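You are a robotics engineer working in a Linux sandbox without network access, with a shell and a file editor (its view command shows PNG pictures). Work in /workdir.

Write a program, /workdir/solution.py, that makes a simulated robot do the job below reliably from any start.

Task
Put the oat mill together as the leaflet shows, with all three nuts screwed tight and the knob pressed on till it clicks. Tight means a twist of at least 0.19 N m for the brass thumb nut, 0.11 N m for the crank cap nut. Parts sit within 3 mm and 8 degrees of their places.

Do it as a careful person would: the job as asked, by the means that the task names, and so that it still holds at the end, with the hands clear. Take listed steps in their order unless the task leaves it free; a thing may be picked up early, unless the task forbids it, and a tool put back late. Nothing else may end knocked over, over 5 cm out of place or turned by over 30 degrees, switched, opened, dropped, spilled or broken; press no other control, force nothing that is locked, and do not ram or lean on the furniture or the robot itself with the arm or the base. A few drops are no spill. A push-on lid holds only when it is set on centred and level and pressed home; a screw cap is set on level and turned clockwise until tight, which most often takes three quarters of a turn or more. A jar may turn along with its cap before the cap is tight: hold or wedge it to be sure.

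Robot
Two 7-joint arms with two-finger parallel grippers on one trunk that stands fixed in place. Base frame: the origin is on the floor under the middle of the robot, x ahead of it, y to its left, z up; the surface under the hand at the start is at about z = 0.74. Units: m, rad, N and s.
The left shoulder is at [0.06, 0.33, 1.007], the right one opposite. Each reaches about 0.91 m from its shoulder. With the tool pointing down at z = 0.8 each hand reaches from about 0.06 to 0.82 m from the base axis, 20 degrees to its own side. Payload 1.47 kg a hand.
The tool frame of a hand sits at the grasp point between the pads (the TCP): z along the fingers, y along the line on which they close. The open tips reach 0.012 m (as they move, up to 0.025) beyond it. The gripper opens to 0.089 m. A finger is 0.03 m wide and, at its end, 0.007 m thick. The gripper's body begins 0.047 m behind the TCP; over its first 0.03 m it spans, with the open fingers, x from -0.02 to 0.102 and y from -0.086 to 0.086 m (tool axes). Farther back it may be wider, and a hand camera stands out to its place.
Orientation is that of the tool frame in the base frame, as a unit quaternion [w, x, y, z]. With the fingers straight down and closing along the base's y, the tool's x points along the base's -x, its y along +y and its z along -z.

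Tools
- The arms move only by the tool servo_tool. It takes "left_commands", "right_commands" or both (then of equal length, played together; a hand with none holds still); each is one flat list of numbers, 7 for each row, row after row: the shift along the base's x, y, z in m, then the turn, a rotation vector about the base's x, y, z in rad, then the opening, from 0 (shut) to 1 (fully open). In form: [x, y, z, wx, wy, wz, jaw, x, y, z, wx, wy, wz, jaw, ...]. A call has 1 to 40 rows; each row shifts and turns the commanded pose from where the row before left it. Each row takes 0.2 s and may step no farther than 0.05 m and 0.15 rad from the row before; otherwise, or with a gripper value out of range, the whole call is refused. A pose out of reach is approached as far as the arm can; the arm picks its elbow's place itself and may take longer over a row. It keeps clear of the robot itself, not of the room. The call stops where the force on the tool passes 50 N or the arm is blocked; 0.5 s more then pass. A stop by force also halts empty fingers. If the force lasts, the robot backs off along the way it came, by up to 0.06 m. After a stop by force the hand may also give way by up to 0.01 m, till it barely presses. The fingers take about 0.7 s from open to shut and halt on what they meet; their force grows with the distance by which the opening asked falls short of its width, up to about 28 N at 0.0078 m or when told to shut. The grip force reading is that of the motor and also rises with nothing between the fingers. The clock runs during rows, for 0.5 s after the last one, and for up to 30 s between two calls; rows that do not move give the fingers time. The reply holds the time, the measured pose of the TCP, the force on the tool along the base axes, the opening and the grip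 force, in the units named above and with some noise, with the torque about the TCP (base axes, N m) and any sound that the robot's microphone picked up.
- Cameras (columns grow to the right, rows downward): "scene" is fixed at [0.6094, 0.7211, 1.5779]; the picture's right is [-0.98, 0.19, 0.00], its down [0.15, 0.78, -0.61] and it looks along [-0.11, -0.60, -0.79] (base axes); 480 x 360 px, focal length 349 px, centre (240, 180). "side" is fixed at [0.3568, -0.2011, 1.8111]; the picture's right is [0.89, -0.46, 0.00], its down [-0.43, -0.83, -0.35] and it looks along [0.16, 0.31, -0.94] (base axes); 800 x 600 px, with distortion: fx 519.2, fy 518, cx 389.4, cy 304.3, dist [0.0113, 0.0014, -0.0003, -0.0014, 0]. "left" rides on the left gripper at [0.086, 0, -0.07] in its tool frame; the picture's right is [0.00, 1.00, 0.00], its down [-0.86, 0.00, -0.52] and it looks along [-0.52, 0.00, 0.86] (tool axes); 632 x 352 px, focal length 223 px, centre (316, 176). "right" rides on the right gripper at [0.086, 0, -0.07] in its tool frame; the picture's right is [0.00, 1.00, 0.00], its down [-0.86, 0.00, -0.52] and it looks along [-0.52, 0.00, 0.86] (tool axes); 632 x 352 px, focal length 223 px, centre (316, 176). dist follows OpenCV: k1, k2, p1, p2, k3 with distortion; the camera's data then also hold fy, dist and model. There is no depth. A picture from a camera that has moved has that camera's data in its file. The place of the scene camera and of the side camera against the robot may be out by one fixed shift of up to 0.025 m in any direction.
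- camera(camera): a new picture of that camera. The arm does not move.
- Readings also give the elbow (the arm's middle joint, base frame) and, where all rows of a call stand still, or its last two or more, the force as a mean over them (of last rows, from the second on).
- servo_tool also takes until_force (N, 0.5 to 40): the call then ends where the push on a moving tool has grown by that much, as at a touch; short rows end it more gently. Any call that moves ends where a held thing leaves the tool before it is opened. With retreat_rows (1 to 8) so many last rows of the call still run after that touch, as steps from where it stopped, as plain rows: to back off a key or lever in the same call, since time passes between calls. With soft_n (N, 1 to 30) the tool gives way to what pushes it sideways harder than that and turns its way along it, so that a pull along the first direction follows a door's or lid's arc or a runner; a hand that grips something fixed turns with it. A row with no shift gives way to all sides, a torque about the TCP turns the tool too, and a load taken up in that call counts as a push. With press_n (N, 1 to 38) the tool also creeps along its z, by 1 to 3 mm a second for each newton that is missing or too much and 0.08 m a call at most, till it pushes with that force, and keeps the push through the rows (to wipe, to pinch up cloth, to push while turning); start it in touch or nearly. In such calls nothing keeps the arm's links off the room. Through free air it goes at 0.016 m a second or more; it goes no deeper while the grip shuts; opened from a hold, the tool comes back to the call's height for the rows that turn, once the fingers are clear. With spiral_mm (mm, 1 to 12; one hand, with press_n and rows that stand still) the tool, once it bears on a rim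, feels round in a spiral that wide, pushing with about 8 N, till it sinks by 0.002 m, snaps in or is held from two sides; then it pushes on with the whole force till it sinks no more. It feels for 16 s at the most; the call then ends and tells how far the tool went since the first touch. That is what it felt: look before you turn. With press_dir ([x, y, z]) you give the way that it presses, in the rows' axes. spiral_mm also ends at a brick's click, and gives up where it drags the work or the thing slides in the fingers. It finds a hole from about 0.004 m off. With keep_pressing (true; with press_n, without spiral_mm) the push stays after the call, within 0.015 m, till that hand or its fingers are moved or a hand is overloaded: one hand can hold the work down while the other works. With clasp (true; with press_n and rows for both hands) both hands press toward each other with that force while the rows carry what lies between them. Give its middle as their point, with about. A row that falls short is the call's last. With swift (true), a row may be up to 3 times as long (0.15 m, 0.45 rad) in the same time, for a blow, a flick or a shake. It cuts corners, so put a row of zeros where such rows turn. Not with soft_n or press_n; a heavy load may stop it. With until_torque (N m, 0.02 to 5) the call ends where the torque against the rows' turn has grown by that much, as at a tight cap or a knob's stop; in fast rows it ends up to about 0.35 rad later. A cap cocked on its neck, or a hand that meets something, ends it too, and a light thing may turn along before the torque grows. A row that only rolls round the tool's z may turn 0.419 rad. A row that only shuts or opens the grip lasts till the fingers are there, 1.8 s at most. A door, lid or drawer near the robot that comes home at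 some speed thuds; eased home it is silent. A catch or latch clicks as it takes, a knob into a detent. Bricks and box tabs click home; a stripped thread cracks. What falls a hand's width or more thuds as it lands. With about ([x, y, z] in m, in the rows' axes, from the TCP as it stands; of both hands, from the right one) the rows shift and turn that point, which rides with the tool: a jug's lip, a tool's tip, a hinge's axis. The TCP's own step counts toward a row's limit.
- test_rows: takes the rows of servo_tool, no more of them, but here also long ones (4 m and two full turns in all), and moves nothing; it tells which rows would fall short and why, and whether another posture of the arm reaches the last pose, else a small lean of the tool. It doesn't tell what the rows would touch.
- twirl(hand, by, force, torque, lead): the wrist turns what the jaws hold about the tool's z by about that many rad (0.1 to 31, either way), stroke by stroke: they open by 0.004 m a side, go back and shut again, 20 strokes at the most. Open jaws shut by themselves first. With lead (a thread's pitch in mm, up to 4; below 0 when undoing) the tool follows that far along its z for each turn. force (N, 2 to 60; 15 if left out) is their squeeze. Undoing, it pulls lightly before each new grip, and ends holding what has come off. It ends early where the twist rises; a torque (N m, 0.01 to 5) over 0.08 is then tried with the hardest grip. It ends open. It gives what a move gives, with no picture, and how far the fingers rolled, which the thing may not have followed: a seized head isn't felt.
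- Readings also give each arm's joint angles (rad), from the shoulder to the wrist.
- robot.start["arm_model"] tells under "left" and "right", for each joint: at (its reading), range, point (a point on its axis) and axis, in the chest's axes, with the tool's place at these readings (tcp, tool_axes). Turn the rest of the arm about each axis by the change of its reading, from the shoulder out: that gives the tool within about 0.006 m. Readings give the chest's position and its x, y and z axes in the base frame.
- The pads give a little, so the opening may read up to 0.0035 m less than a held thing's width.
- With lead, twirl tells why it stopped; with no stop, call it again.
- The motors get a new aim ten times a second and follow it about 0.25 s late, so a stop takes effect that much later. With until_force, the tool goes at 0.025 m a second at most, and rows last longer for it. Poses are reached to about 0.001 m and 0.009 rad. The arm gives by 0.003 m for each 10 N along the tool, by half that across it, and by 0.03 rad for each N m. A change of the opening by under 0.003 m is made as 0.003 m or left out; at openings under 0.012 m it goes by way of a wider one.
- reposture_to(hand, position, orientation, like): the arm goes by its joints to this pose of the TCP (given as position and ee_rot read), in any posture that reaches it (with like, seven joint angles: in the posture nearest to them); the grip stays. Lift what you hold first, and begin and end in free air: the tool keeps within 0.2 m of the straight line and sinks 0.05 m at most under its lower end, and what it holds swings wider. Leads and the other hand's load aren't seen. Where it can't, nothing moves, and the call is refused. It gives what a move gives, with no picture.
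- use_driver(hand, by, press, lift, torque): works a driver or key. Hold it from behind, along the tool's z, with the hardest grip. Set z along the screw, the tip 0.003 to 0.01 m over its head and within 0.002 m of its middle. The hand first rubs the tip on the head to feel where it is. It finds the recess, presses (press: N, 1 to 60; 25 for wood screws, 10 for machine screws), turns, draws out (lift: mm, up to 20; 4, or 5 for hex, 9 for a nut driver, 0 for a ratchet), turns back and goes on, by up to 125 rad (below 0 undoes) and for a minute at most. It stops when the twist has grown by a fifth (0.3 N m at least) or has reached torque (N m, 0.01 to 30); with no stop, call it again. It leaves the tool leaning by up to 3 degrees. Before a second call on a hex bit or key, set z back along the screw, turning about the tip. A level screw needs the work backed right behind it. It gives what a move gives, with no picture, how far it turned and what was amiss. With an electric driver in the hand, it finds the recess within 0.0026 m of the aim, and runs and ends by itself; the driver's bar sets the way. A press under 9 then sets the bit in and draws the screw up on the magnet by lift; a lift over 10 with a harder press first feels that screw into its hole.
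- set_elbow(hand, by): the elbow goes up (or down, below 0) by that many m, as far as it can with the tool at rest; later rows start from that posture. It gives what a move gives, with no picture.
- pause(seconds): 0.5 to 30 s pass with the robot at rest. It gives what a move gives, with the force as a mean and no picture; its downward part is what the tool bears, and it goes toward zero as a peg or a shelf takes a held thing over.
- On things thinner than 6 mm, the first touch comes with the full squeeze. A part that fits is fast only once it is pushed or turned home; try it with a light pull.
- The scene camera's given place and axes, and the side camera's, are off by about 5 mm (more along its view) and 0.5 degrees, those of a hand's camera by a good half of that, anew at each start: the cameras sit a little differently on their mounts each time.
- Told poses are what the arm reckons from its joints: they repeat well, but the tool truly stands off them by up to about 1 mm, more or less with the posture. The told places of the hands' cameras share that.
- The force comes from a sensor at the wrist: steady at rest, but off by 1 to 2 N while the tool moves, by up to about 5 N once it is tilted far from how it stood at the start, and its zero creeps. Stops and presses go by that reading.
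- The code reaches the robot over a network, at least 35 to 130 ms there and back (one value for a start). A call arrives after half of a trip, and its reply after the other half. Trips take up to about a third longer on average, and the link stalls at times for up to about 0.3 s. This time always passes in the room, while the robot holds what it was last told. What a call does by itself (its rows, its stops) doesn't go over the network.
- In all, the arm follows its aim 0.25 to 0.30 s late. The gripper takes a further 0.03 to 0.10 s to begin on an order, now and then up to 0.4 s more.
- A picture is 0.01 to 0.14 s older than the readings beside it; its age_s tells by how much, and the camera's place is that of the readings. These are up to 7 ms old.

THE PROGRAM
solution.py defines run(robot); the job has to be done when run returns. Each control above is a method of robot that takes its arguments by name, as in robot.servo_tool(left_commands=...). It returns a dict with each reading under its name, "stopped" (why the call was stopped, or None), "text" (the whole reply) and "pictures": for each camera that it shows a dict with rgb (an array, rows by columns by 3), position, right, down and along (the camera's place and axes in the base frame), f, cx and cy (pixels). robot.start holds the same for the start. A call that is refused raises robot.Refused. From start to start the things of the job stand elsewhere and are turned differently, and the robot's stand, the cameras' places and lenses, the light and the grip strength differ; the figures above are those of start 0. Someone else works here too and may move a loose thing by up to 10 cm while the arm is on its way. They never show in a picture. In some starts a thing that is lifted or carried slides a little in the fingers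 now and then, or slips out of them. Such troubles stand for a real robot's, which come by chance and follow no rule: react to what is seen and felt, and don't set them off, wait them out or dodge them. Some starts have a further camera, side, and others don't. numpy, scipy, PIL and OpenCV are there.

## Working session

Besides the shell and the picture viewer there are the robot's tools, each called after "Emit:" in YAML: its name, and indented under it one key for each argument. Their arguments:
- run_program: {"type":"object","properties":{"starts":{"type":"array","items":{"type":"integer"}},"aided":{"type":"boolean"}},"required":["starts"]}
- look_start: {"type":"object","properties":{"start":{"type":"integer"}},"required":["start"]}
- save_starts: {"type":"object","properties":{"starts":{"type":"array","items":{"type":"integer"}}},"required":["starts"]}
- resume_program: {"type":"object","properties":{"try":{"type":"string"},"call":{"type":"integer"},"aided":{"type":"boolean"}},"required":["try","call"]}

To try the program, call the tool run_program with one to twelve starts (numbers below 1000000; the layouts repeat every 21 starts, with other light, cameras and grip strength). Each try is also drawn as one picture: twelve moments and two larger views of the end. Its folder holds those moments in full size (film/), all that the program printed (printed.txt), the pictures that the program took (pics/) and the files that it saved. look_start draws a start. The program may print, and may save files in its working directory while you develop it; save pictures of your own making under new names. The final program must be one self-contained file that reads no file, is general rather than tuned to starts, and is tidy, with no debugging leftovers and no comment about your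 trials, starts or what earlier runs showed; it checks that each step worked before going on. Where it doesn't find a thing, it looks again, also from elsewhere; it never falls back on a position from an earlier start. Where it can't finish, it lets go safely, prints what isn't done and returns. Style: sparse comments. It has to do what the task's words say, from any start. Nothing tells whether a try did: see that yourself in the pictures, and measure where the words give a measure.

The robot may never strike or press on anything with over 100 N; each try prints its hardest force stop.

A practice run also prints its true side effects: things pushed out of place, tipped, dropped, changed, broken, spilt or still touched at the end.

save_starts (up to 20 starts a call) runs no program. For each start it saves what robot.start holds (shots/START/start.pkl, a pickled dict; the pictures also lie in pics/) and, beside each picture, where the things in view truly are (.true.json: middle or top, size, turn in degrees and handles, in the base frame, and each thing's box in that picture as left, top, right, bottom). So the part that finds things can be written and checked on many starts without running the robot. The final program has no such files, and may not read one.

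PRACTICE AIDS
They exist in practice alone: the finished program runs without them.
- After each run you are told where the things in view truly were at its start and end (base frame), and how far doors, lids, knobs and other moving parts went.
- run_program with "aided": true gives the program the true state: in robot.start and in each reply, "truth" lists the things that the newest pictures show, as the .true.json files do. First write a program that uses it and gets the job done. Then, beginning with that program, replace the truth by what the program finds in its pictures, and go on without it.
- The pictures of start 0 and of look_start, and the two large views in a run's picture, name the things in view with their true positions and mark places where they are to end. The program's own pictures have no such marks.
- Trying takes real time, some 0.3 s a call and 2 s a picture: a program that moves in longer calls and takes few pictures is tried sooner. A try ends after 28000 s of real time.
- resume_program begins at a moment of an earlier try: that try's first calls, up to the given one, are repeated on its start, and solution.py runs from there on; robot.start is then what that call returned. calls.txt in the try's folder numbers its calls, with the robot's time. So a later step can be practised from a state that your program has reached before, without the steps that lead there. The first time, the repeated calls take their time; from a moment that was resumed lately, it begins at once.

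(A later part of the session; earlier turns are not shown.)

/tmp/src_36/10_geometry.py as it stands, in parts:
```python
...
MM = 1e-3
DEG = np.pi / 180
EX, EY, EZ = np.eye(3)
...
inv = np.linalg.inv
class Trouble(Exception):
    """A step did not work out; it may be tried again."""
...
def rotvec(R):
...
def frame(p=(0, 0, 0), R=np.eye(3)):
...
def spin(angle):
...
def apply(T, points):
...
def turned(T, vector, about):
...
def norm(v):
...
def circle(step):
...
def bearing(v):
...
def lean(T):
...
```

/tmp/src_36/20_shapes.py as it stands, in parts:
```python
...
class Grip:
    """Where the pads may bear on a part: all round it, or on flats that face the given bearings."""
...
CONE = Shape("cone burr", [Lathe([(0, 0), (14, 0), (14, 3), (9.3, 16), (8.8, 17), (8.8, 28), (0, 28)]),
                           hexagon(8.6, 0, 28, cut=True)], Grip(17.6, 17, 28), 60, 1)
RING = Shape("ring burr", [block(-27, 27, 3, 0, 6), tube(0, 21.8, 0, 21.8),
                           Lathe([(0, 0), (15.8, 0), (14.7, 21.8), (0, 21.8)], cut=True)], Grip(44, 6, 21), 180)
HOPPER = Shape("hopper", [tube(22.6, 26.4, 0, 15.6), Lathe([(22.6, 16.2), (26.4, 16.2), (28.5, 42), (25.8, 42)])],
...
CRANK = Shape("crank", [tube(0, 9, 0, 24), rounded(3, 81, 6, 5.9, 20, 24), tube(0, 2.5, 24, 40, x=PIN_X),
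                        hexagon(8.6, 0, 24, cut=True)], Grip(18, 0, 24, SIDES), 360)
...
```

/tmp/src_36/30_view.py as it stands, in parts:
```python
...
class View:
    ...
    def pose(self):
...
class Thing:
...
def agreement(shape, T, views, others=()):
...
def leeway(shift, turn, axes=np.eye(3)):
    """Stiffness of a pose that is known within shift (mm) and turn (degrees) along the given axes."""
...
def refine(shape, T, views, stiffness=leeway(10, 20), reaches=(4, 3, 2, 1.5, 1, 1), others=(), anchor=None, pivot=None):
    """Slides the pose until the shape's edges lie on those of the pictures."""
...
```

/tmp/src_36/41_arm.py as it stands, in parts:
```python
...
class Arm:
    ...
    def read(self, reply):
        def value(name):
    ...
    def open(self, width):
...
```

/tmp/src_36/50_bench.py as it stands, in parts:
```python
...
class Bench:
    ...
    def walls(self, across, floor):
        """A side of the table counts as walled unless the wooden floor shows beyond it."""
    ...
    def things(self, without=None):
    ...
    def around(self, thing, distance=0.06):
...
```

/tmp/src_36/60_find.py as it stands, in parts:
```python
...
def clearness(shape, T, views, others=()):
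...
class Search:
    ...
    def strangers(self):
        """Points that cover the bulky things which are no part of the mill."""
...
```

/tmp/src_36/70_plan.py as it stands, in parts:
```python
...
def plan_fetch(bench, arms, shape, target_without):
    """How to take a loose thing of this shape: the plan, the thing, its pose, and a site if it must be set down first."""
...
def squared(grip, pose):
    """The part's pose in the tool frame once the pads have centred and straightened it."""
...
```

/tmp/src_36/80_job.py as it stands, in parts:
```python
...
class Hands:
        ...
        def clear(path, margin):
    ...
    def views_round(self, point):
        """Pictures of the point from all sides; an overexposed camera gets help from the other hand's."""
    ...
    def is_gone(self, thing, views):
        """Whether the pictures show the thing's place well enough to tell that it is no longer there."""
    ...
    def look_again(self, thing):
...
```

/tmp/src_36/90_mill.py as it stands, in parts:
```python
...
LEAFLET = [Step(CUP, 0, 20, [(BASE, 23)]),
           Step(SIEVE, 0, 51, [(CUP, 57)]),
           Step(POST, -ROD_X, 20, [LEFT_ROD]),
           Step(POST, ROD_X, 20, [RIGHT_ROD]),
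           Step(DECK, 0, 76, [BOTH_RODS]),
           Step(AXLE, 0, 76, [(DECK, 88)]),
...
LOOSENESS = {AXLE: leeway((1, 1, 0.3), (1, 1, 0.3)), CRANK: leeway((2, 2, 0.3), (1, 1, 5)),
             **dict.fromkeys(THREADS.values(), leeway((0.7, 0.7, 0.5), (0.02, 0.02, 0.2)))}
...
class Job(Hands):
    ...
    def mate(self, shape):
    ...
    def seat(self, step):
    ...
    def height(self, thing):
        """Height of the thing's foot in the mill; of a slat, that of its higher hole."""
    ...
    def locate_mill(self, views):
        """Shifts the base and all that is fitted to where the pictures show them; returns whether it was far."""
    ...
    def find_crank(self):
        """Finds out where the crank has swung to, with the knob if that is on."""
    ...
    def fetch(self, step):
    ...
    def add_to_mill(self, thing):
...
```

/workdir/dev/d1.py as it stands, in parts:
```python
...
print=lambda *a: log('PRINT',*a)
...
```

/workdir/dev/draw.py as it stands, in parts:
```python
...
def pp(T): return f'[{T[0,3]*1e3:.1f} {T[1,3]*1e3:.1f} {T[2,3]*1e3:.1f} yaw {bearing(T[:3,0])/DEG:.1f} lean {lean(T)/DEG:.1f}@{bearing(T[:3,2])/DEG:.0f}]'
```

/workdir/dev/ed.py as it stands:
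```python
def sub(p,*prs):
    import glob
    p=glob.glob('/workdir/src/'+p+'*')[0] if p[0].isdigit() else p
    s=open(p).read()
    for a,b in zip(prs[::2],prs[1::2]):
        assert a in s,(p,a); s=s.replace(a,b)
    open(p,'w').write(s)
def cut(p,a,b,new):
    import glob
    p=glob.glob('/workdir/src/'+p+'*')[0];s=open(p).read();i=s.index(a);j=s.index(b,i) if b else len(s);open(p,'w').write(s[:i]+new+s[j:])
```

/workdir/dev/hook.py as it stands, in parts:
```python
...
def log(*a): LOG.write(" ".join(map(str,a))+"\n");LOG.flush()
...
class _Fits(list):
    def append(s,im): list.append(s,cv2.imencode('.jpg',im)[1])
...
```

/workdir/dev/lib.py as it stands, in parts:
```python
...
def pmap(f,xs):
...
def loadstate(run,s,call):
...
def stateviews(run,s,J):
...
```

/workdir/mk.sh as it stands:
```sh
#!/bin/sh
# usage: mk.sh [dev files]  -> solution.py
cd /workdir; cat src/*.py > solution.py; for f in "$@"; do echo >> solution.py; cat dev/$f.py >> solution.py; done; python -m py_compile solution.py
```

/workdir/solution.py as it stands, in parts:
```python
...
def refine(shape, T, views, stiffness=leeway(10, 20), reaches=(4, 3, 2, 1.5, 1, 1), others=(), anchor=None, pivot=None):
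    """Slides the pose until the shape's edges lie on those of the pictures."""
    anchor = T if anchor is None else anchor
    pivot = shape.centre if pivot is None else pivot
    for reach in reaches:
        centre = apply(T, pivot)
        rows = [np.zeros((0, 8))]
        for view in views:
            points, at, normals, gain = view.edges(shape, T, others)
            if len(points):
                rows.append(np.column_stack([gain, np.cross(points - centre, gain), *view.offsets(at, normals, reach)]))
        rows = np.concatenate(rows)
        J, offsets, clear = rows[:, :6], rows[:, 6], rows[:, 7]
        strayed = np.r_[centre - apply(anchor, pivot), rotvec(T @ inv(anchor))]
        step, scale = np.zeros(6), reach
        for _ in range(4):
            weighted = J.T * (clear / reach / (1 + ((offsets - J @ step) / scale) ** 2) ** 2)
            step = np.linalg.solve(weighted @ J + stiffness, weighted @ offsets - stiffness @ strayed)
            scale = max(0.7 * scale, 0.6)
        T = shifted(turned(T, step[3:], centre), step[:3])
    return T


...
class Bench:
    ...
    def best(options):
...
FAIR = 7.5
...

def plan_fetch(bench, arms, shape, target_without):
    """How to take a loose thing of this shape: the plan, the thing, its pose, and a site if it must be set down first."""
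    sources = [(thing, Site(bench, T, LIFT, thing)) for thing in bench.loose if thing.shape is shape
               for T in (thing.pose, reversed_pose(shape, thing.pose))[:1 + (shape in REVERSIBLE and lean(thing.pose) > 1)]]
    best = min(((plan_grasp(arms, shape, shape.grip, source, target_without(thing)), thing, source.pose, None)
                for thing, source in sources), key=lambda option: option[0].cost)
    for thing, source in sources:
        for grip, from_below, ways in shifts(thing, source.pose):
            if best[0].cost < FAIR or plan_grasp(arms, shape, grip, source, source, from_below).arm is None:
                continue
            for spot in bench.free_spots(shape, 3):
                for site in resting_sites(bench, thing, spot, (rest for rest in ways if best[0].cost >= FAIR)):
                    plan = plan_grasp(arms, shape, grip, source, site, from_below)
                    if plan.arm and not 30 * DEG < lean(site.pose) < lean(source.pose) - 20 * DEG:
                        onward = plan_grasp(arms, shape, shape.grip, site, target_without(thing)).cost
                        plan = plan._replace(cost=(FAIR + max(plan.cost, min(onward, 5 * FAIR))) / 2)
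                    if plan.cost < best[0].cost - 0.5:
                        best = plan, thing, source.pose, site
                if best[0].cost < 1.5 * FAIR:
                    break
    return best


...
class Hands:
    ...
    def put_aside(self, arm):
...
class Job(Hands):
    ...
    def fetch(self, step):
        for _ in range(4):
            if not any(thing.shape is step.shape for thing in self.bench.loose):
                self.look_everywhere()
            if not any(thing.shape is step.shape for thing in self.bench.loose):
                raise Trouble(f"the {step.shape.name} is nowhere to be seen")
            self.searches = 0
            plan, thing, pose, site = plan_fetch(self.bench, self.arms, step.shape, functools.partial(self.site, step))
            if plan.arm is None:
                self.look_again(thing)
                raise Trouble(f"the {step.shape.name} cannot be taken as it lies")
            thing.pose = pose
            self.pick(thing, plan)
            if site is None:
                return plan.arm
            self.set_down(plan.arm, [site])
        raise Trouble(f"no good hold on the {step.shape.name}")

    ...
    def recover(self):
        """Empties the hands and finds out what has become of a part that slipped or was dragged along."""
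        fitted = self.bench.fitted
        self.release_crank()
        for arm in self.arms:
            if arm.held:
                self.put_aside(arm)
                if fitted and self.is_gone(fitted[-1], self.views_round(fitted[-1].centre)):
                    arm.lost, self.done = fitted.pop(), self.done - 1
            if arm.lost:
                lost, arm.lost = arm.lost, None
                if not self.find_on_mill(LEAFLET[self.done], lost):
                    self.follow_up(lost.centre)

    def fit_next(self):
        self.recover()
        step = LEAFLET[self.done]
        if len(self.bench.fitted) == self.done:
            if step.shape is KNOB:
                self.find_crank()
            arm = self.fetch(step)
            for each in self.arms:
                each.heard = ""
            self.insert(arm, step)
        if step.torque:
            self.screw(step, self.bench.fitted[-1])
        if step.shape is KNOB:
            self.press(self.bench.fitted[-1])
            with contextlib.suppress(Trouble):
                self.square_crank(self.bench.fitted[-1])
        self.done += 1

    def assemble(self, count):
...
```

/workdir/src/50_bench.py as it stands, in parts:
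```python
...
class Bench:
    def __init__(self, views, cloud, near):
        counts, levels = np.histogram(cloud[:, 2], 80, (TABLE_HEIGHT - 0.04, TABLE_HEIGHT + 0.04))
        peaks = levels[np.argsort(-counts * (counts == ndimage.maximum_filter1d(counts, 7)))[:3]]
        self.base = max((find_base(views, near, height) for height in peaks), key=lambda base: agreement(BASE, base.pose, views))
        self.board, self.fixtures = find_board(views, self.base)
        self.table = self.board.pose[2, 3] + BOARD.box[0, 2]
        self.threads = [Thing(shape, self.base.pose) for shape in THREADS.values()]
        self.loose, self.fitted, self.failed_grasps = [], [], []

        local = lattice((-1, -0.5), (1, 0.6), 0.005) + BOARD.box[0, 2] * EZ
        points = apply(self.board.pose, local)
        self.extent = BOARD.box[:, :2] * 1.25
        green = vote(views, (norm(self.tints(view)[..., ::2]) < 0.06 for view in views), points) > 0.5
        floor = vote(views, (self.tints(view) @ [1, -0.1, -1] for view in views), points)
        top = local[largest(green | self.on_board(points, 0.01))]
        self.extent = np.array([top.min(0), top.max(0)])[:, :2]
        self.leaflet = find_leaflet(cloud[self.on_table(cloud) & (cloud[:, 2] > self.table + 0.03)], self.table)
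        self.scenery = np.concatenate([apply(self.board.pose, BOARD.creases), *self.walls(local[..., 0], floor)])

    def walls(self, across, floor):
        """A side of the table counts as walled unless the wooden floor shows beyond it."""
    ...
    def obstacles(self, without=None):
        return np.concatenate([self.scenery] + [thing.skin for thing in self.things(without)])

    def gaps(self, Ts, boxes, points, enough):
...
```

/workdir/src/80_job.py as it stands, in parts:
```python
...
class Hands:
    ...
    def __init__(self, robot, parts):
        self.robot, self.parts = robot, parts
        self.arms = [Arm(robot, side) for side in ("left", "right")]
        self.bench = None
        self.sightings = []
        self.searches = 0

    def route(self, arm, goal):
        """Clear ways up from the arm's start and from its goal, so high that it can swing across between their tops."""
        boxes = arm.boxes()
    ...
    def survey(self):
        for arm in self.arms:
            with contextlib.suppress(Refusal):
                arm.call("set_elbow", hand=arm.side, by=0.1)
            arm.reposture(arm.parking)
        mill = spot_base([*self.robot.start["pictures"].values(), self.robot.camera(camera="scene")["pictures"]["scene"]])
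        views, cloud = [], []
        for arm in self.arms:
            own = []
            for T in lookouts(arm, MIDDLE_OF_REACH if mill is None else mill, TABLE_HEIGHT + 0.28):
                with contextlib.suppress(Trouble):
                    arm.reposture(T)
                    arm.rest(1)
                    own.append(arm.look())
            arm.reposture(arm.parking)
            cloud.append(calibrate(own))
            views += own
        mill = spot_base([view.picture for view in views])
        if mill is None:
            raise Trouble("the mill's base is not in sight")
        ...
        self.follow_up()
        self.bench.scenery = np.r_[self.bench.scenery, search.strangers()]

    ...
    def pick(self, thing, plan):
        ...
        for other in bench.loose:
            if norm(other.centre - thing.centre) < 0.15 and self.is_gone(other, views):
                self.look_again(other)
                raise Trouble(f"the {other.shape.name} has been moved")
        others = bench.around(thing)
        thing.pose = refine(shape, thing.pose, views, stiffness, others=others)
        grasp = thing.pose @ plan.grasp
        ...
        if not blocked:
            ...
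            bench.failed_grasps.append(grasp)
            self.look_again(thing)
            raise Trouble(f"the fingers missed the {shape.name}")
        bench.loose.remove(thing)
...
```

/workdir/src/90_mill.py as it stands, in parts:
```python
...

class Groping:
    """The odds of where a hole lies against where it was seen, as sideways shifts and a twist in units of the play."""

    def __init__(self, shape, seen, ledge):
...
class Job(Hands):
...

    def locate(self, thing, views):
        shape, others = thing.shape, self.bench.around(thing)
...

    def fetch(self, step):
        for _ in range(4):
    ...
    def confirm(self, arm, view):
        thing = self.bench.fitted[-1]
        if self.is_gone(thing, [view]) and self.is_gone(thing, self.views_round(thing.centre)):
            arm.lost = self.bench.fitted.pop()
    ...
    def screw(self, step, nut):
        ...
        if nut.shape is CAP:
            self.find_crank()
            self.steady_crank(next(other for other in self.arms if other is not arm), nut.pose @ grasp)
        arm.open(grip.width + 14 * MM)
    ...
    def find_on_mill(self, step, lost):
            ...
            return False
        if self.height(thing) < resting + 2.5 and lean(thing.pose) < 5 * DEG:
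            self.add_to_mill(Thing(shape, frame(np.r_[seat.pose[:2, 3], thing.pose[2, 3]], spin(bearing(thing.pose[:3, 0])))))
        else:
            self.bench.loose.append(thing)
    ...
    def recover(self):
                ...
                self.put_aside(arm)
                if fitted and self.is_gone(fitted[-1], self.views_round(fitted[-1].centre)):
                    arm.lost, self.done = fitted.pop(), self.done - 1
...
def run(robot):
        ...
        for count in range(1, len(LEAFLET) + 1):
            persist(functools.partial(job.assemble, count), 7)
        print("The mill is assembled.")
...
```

View /workdir/v/a.png

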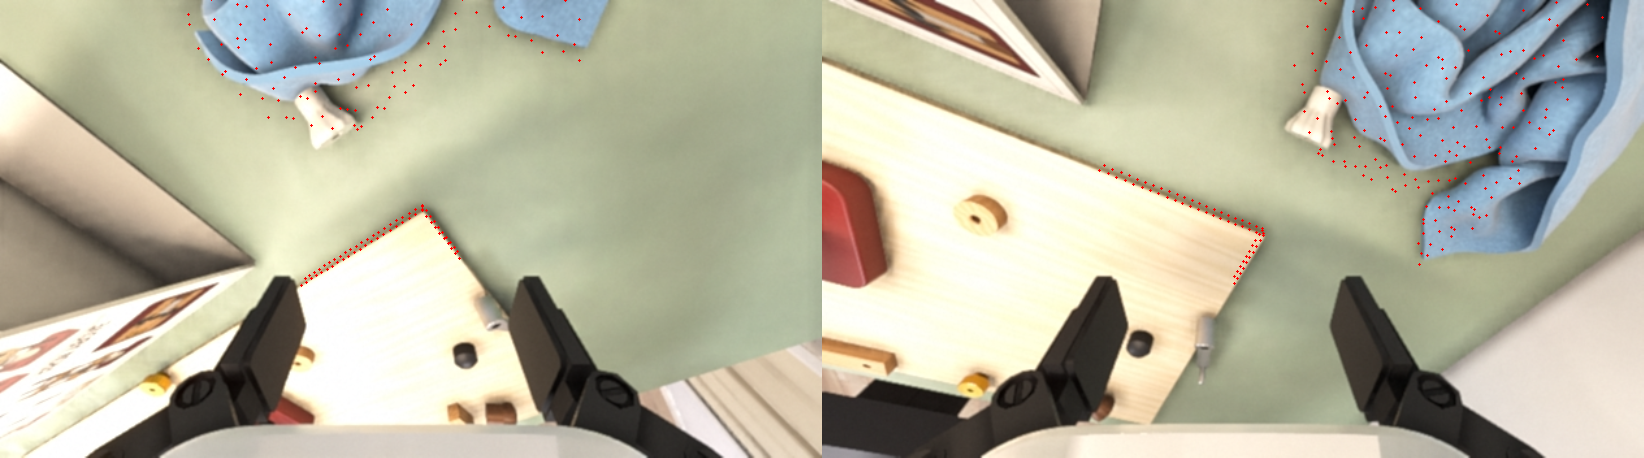

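```bash
cd /workdir/dev; cat > e40.py <<'E'
from ed import *
sub('20','''Grip(44, 6, 21), 180)''','''
             Grip(43.2, 6, 21, [11.25 + 22.5 * k for k in range(16)]), 180)''')
sub('20','''cut=True)], 
             Grip(43.2''','''cut=True)],
             Grip(43.2''')
sub('50','''*self.walls(local[..., 0], floor)])
''','''*self.walls(local[..., 0], floor)])
        self.strangers = np.zeros((0, 3))
''','''        return np.concatenate([self.scenery] + [thing.skin for thing in self.things(without)])
''','''        return np.concatenate([self.scenery, self.strangers] + [thing.skin for thing in self.things(without)])

    def pare_strangers(self, thing):
        """Takes the generous cover of unknown things back a little from a part that lies next to them."""
        distance = norm((self.strangers - thing.centre)[:, :2])
        self.strangers = self.strangers[distance > distance.min(initial=0.05) + 0.025]
''')
sub('80','''self.bench.scenery = np.r_[self.bench.scenery, search.strangers()]''','''self.bench.strangers = search.strangers()''',
'''        self.searches = 0

    def route''','''        self.searches = 0
        self.doubted = set()

    def route''',
'''            if norm(other.centre - thing.centre) < 0.15 and self.is_gone(other, views):
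''','''            matters = other is thing or (norm(other.centre - thing.centre) < 0.15 and other.shape not in self.doubted)
            if matters and self.is_gone(other, views):
                self.doubted.add(other.shape)
''','''        others = bench.around(thing)
        thing.pose = refine''','''        self.doubted.clear()
        others = bench.around(thing)
        thing.pose = refine''')
cut('90','    def locate(self, thing, views):','    def fetch(self, step):','''    def likely_poses(self, thing):
        """Where a fitted part was last seen, and where it belongs on the base."""
        spot = apply(self.bench.base.pose, LEAFLET[self.bench.fitted.index(thing)].x * MM * EX)
        return [thing.pose, level_over(spot, thing.pose)]

    def locate(self, thing, views):
        shape, bench = thing.shape, self.bench
        guesses, others = ([bench.base.pose], bench.fitted) if thing in bench.threads else (self.likely_poses(thing), bench.around(thing))
        stiffness = LOOSENESS.get(shape, leeway((2, 2, 0.02), (0.02, 0.02, 1)))
        fits = [refine(shape, T, views, stiffness, (3, 2, 1.5, 1, 1), others, pivot=0 * EZ) for T in guesses]
        thing.pose = max(fits, key=lambda T: agreement(shape, T, views, others))

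    def inspect(self):
        """Pictures of the mill from all sides; they correct the place of the last part and the swing of the crank."""
        fitted = self.bench.fitted
        thing = next((thing for thing in fitted if thing.shape is CRANK), fitted[-1])
        views = self.views_round(thing.centre)
        self.locate_mill(views)
        if thing.shape is CRANK:
            others = self.bench.around(thing)
            swung = [turned(T, angle * EZ, T[:3, 3]) for T in self.likely_poses(thing) for angle in circle(1.5)]
            thing.pose = max(swung, key=lambda T: max(clearness(CRANK, T, views, others), 0.3))
        self.locate(thing, views)
        if fitted[-1] is not thing:
            fitted[-1].pose = level_over(self.seat(LEAFLET[len(fitted) - 1])[:3, 3], fitted[-1].pose)
        return views

''')
sub('90','''                self.look_again(thing)
                raise Trouble(f"the {step.shape.name} cannot''','''                self.bench.pare_strangers(thing)
                self.look_again(thing)
                raise Trouble(f"the {step.shape.name} cannot''',
'''self.is_gone(thing, self.views_round(thing.centre)):''','''self.is_gone(thing, self.inspect()):''',
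'''            self.find_crank()
            self.steady''','''            self.inspect()
            self.steady''',
'''        self.find_crank()
        if not self.clicked''','''        self.inspect()
        if not self.clicked''',
'''                self.find_crank()
            arm = self.fetch''','''                self.inspect()
            arm = self.fetch''',
'''self.is_gone(fitted[-1], self.views_round(fitted[-1].centre)):''','''self.is_gone(fitted[-1], self.inspect()):''',
'''        if self.height(thing) < resting + 2.5 and lean(thing.pose) < 5 * DEG:
            self.add_to_mill(Thing(shape, frame(np.r_[seat.pose[:2, 3], thing.pose[2, 3]], spin(bearing(thing.pose[:3, 0])))))
''','''        if self.height(thing) < np.clip(step.lips[-1][1] - 4, resting + 2.5, resting + 4.5) and lean(thing.pose) < 5 * DEG:
            self.add_to_mill(Thing(shape, level_over(seat.pose[:3, 3], thing.pose)))
''','''

class Groping:''','''

def level_over(spot, pose):
    """The pose set upright and shifted sideways until it is in line with the spot."""
    return frame(np.r_[spot[:2], pose[2, 3]], spin(bearing(pose[:3, 0])))


class Groping:''','count), 7)','count), 9)')
E
PYTHONPATH=. python e40.py; cd ..; grep -n "find_crank" src/*.py </dev/null; sed -n 199,202p src/20_shapes.py; ./mk.sh </dev/null; grep -n "def loadstate" -A22 dev/lib.py </dev/null | cut -c1-200; dev/lg 037 109 236 247 170 | tail -12; dev/lg 037 116 232 242 170 | tail -9
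```

```text
RING = Shape("ring burr", [block(-27, 27, 3, 0, 6), tube(0, 21.8, 0, 21.8),
                           Lathe([(0, 0), (15.8, 0), (14.7, 21.8), (0, 21.8)], cut=True)],
             Grip(43.2, 6, 21, [11.25 + 22.5 * k for k in range(16)]), 180)
HOPPER = Shape("hopper", [tube(22.6, 26.4, 0, 15.6), Lathe([(22.6, 16.2), (26.4, 16.2), (28.5, 42), (25.8, 42)])],
47:def loadstate(run,s,call):
48-    A={sh.name:sh for sh in [*globals().values(),*THREADS.values()] if isinstance(sh,Shape)};A.update(Thing=Thing,Bench=Bench,Camera=Camera)
49-    class Un(pickle.Unpickler):
50-        def persistent_load(s,n): return A[n]
51-    class Rob: pass
52-    b,done,arms,model=Un(open(f'{rundir(run,s)}/state{call}.pkl','rb')).load()
53-    r=Rob();r.start=start(s%21);J=Job(r);J.bench,J.done=b,done;b.__dict__.setdefault("failed_grasps",[])
54-    for a,x in zip(J.arms,arms):
55-        a.camera,a.aim,a.jaw,a.held,a.lost=x;a.pose=a.aim;a.width=a.jaw
56-        if a.held: a.grip=a.held.shape.grip;a.width=a.grip.width
57-    return J
58-def stateviews(run,s,J):
59-    V,C=runviews(run,s)
60-    for a in J.arms: C[a.side].error=a.camera.error;C[a.side].table_shade=a.camera.table_shade
61-    return V
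 #236 366s l servo 1 [ -0.2 0.8 -20. ] -> [575.2 64. 812. ] F [-0.1 -0.4 0.1] w62.6
 #237 369s l servo 11 [ -0. 0.1 -40. ] uf6} -> [574.9 63.8 781.1] F [-0.8 0.1 1.6] w63.4 M [0.05 0.06 0.01] row 10 (left hand): touch"}
 #238 370s l servo 5 [-0.1 0.3 30.5] -> [575. 64.2 811.5] F [-0.5 -0.2 -0.2] w62.6
 #239 372s l servo 3 [0. 0. 0.] -> [575. 64.3 811.4] F [-0.4 -0.4 -0. ] w88.9
 #240 373s l servo 4 [ 0. 0. 100.] -> [574.5 64.9 911.3] F [-0.4 -0.2 -0.3] w88.9
 #241 376s l repos -> [535. 88.5 860.5] F [-0.1 -0.1 0.1] w88.9
 #243 378s l repos -> [557.9 55.8 859.4] F [-0.6 -0.4 0. ] w88.9
 #245 379s l servo 2 [ 0. 0. 50.] -> [557.6 56.3 910.1] F [-0.6 -0.2 -0.3] w88.9
 #246 381s l repos -> [598.1 59.5 909.9] F [-0.4 -0.3 0.2] w88.9
 #247 382s l servo 3 [ 0. 0. -50.] -> [597.7 60.1 859.8] F [-0.3 -0.1 0. ] w88.9
 #232 384s l servo 11 [ -0. -0. -40.] uf6} -> [473.9 65.8 789.3] F [-0.3 0.2 1.4] w63.6 M [-0.05 0. 0.01] row 8 (left hand): touch"}
 #233 385s l servo 4 [-0.2 0.7 22.3] -> [473.5 66.7 810.9] F [-0.1 0.2 0.5] w63.6
 #234 386s l servo 3 [0. 0. 0.] -> [473.3 67.2 810.8] F [-0.2 0.2 0.3] w88.4
 #235 388s l servo 3 [ 0. 0. 75.] -> [473.5 67.5 885.4] F [0. 0.6 0.2] w88.4
 #236 394s l repos -> [433.8 42.1 860.3] F [-0.2 0.6 0.4] w88.4
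 #238 396s l repos -> [450.5 5.1 860.4] F [-0.2 0.4 0.4] w88.4
 #240 397s l servo 2 [ 0. 0. 50.] -> [450.5 5.9 910.5] F [-0.1 0.4 0.3] w88.4
 #241 399s l repos -> [490.6 1.9 910.3] F [-0.2 0.4 0.4] w88.4
 #242 400s l servo 3 [ 0. 0. -50.] -> [490.2 2.5 860.2] F [-0.1 0.5 0.4] w88.4
```

```bash
cd /workdir/dev; sed -i 's/b.__dict__.setdefault("failed_grasps",\[\])/b.__dict__.setdefault("failed_grasps",[]);b.__dict__.setdefault("strangers",np.zeros((0,3)))/' lib.py; cat > q5.py <<'E'
from lib import *
import re,time
def ring(f):
    run,s=map(int,re.search(r'(\d+)_start(\d+)',f).groups())
    m=re.search(r'STEP 7 ring burr call (\d+)',open(f).read())
    if not m: return ''
    J=loadstate(run,s,int(m[1]));t=time.process_time()
    if not any(t.shape is RING for t in J.bench.loose): return ''
    p,th,pose,site=plan_fetch(J.bench,J.arms,RING,functools.partial(J.site,LEAFLET[7]))
    old=re.search(r'PLAN ring burr .* cost (\S+) (\w)\w+ pitch (\S+) w \S+ (V?)',open(f).read())
    r=f'{s}: old {old[1]}{old[2]}{old[4]} new {p.cost:.1f}{p.arm and p.arm.side[0]}'
    if site:
        J.bench.loose.remove(th);J.bench.loose.append(Thing(RING,site.pose))
        p,th,pose,site=plan_fetch(J.bench,J.arms,RING,functools.partial(J.site,LEAFLET[7]));r+=f'V>{p.cost:.1f}{"V" if site else ""}'
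    if p.arm: q=squared(p.grip,inv(p.grasp));r+=f' p{180-lean(p.grasp)/DEG:.0f} sq{norm(rotvec(q@p.grasp))/DEG:.1f}'
    return r
print('; '.join(pmap(ring,sorted(glob.glob('/workdir/runs/03[47]_start*/log.txt')))))
J=loadstate(37,107,400);b=J.bench
m=(abs(b.scenery[:,2]-b.table-.015)<1e-4)|(abs(b.scenery[:,2]-b.table-.04)<1e-4);b.strangers=b.scenery[m];b.scenery=b.scenery[~m]
for k in range(3):
    p,th,pose,site=plan_fetch(b,J.arms,CONE,functools.partial(J.site,LEAFLET[6]));print(k,p.cost,site and pp(site.pose));b.pare_strangers(th)
J=loadstate(37,112,1025);V=stateviews(37,112,J);c=J.mate(CRANK);print(pp(c.pose));J.locate_mill(V[304:306]);J.locate(c,V[304:307]);print(pp(c.pose),agreement(CRANK,c.pose,V[304:307]))
J=loadstate(37,112,1130);V=stateviews(37,112,J);c=J.mate(CRANK);J.views_round=lambda p:V[309:315];t=time.process_time();print(J.is_gone(c,J.inspect()),pp(c.pose),time.process_time()-t)
E
time python q5.py
```

```text
66: old 5.7l new 6.8l p50 sq0.0; 67: old 6.4lV new 6.9lV>6.3 p60 sq0.0; 69: old 6.2l new 6.4l p60 sq0.0; ; 76: old 6.0l new 6.7l p60 sq0.0; 78: old 6.7l new 6.9l p30 sq0.0; 79: old 5.0l new 6.0l p60 sq0.0; 80: old 5.7l new 6.8l p60 sq0.0; 81: old 6.2l new 7.3l p40 sq0.0; 83: old 6.2l new 6.7l p30 sq0.0; 85: old 6.4l new 7.3l p40 sq0.0; 98: old 6.5l new 6.9l p30 sq0.0; 105: old 6.2l new 6.8l p30 sq0.0; ; 108: old 5.8l new 6.9l p50 sq0.0; 109: old 6.4lV new 6.9lV>6.3 p60 sq0.0; ; 111: old 6.3l new 6.4l p60 sq0.0; 112: old 6.1l new 6.8l p60 sq0.0; 113: old 6.4lV new 6.9lV>6.3 p60 sq0.0; 114: old 5.9l new 7.0l p30 sq0.0; 115: old 5.5l new 7.1l p50 sq0.0; 116: old 6.6l new 6.6l p30 sq0.0; 117: old 5.2l new 6.2l p60 sq0.0
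0 inf None
1 inf None
2 8.86248008692581 [528.8 -76.5 762.4 yaw -141.7 lean 101.0@121]
[632.2 87.2 904.6 yaw -90.0 lean 0.0@0]
[631.8 88.2 904.7 yaw -92.3 lean 0.7@-83] 0.30759772043139433
False [631.6 90.0 905.1 yaw -94.3 lean 0.8@-56] 9.841861183999999
real	0m49.664s
user	1m6.566s
sys	0m0.511s
```

```bash
cd /workdir/dev; cat > e41.py <<'E'
from ed import *
sub('70','def plan_fetch(bench, arms, shape, target_without):','def plan_fetch(bench, arms, shape, target_without, bearable=FAIR):',
'''key=lambda option: option[0].cost)
''','''key=lambda option: option[0].cost)
    if best[0].cost < bearable:
        return best
''')
sub('90','''        for _ in range(4):
            if not any''','''        for bearable in (FAIR, FAIR + 1, 2 * FAIR, 5 * FAIR):
            if not any''','functools.partial(self.site, step))','functools.partial(self.site, step), bearable)',
'''                raise Trouble(f"the {step.shape.name} is nowhere''','''                self.arms[0].lost = Thing(step.shape, self.seat(step))
                raise Trouble(f"the {step.shape.name} is nowhere''',
'''            if arm.held:
                self.put_aside(arm)
                if fitted''','''            if arm.held:
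                self.bench.failed_grasps.append(arm.pose)
                self.put_aside(arm)
                if fitted''','''        self.done += 1
''','''        self.bench.failed_grasps.clear()
        self.done += 1
''')
E
PYTHONPATH=. python e41.py; cd ..; ./mk.sh </dev/null; cat > dev/q6.py <<'E'
import ast,builtins,symtable
src=open('/workdir/solution.py').read();t=symtable.symtable(src,'s','exec')
G={s.get_name() for s in t.get_symbols() if s.is_assigned() or s.is_imported() or s.is_namespace()}
def walk(t):
    for s in t.get_symbols():
        if s.is_global() and s.is_referenced() and s.get_name() not in G and not hasattr(builtins,s.get_name()): print('undefined',s.get_name(),t.get_name())
    for c in t.get_children(): walk(c)
walk(t)
import re
tree=ast.parse(src)
names=G|{n.name for n in ast.walk(tree) if isinstance(n,ast.FunctionDef)}|{n.attr for n in ast.walk(tree) if isinstance(n,ast.Attribute) and isinstance(n.ctx,ast.Store)}
print('unused',[n for n in names if len(re.findall(r'\b'+n+r'\b',src))<2])
print('self attrs unknown',{n.attr for n in ast.walk(tree) if isinstance(n,ast.Attribute) and isinstance(n.value,ast.Name) and n.value.id in('self','arm','bench','job')}-names)
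print('longest',max(map(len,src.split('\n'))))
E
python dev/q6.py; sed -n 18,77p src/41_arm.py; sed -n 104,160p src/41_arm.py
```

```text
unused ['run', '__doc__']
self attrs unknown set()
longest 140
class Arm:
    def __init__(self, robot, side):
        self.robot, self.side = robot, side
        self.sign = 1 if side == "left" else -1
        self.kinematics = Kinematics(robot.start["arm_model"][side], np.array(robot.start["chest position"]))
        self.shoulder = self.kinematics.shoulder
        self.parking = upright_tool(self.shoulder + PARKING, 0)
        self.camera = Camera()
        self.jaw = FULL_OPENING
        self.held = self.grip = self.tracing = self.lost = None
        self.steadying = False
        self.heard = ""
        self.read(robot.start)
        self.aim, self.tare = self.pose, self.force

    def read(self, reply):
        def value(name):
            return reply[f"{self.side}_{name}"]

        self.pose = frame(value("position"), Rotation.from_quat(np.roll(value("ee_rot"), -1)).as_matrix())
        self.width, self.joints = value("width"), np.array(value("joint angles"))
        self.force = np.array(reply.get(f"{self.side}_mean force", value("contact_force")))
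        self.rolled = reply.get("fingers rolled", 0)
        self.heard += str(reply.get("heard") or "")

    def call(self, control, **arguments):
        """Works one of the robot's controls and returns why it stopped short, if it did."""
        try:
            reply = getattr(self.robot, control)(**arguments)
        except self.robot.Refused as refusal:
            raise Refusal(f"the robot refused a move ({refusal})") from refusal
        self.read(reply)
        stopped = reply["stopped"] or ""
        if self.held and ("left the tool" in stopped or self.width < self.grip.width / 3):
            self.lost, self.held, self.aim = self.load, None, self.pose
            raise Trouble(f"the {self.lost.shape.name} slipped out of the fingers")
        return stopped

    @property
    def load(self):
        return Thing(self.held.shape, self.pose @ self.held.pose)

    @property
    def push(self):
        return self.force - self.tare

    @property
    def side_push(self):
        """The sideways push, less what the arm makes of it itself as it gives under a load."""
        push = self.push * [1, 1, 0]
        return unit(push) * max(0, norm(push) - 0.5 * abs(self.push[2]))

    def boxes(self):
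        boxes = hand_boxes(self.width)
        return np.r_[boxes, [[self.held.skin.min(0), self.held.skin.max(0)]]] if self.held else boxes

    def skin(self):
        grids = [np.stack(np.meshgrid(*np.linspace(low, high, 6).T), -1).reshape(-1, 3) for low, high in self.boxes()]
        return apply(self.pose, np.concatenate(grids))


    def sweep(self, A, B):
        """The tool's poses while the joints go evenly from A to B."""
        a, b = self.joints if is_near(A, self.aim, MM) else self.posture(A), self.posture(B)
        return self.kinematics.tool(np.linspace(a, b, 3 + int(norm((A - B)[:3, 3]) / 0.02 + abs(a - b).max() / 0.12)))

    def follow(self, poses, **options):
        """Moves through the poses and returns why the arm stopped short, if it did."""
        poses = np.concatenate([self.aim[None], poses])
        steps = np.c_[np.diff(poses[:, :3, 3], axis=0), rotvec(poses[1:] @ inv(poses[:-1]))]
        rows = np.c_[steps, np.full(len(steps), self.jaw / FULL_OPENING)]
        for first in range(0, len(rows), 40):
            stopped = self.call("servo_tool", **{f"{self.side}_commands": rows[first:first + 40].ravel().tolist()}, **options)
            if stopped:
                break
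        self.aim = self.pose if stopped or "press_n" in options else poses[-1]
        return stopped

    def move(self, T, step=0.025, rest=1, **options):
        return self.follow([*line(self.aim, T, step), *[T] * rest], **options)

    def settle(self, T, twist=0.02, **options):
        """Goes to a pose close by in a small detour over it, since the arm ignores very short moves."""
        return self.follow([*line(self.aim, shifted(turned(T, twist * EZ, self.load.centre), 1.6 * MM * EZ), 6 * MM), T], **options)

    def rest(self, rows=3, **options):
        return self.follow([self.aim] * rows, **options)

    def open(self, width):
        self.jaw = min(width, FULL_OPENING)
        if abs(self.jaw - self.width) > 1.5 * MM:
            self.rest()

    def reposture(self, T, joints=None, splits=3):
        """Goes to T by the joints, in shorter legs where the way bends more than the robot allows."""
        joints = self.posture(T) if joints is None else joints
        way = self.kinematics.tool(np.linspace(self.joints, joints, 9))
        at = way[:, :3, 3]
        bow, sag = norm(at - np.linspace(at[0], at[-1], 9)).max(), at[[0, -1], 2].min() - at[:, 2].min()
        if bow < 0.17 and sag < 0.04:
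            with contextlib.suppress(Refusal):
                stopped = self.call("reposture_to", hand=self.side, position=T[:3, 3].tolist(), like=joints.tolist(),
                                    orientation=np.roll(Rotation.from_matrix(T[:3, :3]).as_quat(), 1).tolist())
                self.aim = self.pose if stopped else T
                return stopped
        if not splits:
            raise Refusal("the arm finds no way")
        return self.reposture(way[4], (self.joints + joints) / 2, splits - 1) or self.reposture(T, joints, splits - 1)

    def look(self):
        picture = self.robot.camera(camera=self.side)["pictures"][self.side]
        self.camera.mounts.append(inv(self.pose) @ told_pose(picture))
        return View(picture, self.camera, self.width, [self.load] if self.held else ())
```

```bash
cd /workdir/dev; cat > e42.py <<'E'
from ed import *
sub('90','''        shape, bench = thing.shape, self.bench
        guesses, others = ([bench.base.pose], bench.fitted) if thing in bench.threads else (self.likely_poses(thing), bench.around(thing))
''','''        shape, bench = thing.shape, self.bench
        guesses = self.likely_poses(thing) if thing in bench.fitted else [bench.base.pose]
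        others = bench.fitted if thing in bench.threads else bench.around(thing)
''')
E
PYTHONPATH=. python e42.py; cd ..; ./mk.sh </dev/null; python dev/q6.py; cat > dev/q7.py <<'E'
from lib import *
import re
# replay all 'locate' calls of two runs through the new locate
for s in (114,117):
    txt=open(f'/workdir/runs/037_start{s}/log.txt').read();V=None;out=[]
    for blk in txt.split('\nSTEP ')[1:]:
        call=int(re.search(r'call (\d+)',blk)[1]);J=loadstate(37,s,call);V=V or stateviews(37,s,J);st=LEAFLET[J.done]
        m=re.search(r'fit base v(\[[\d, ]+\])',blk);n=re.search(r'locate [a-z ]+ v(\[[\d, ]+\]) \[(\S+) (\S+)',blk)
        if not(m and n) or J.done==16: continue
        J.locate_mill([V[i] for i in eval(m[1])]);t=J.mate(st.lips[0][0]);J.locate(t,[V[i] for i in eval(n[1])])
        out.append(f'{J.done}:{norm(t.pose[:2,3]*1e3-[float(n[2]),float(n[3])]):.1f}')
    print(s,*out)
E
cd dev; python q7.py; cd ..; ./mk.sh draw hook d1 </dev/null; rm -rf /tmp/src_38; cp -r src /tmp/src_38; rm -f /tmp/mill*.lock
```

```text
unused ['run', '__doc__']
self attrs unknown set()
longest 140
114 0:0.0 1:0.0 5:0.0 6:0.0 7:0.0 8:0.4 11:0.0 12:65.9 13:66.7 14:0.1 15:0.1
117 0:0.0 1:0.0 5:0.0 6:0.0 7:0.6 8:0.0 11:0.2 12:66.3 13:66.5 14:0.0 15:0.1
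```

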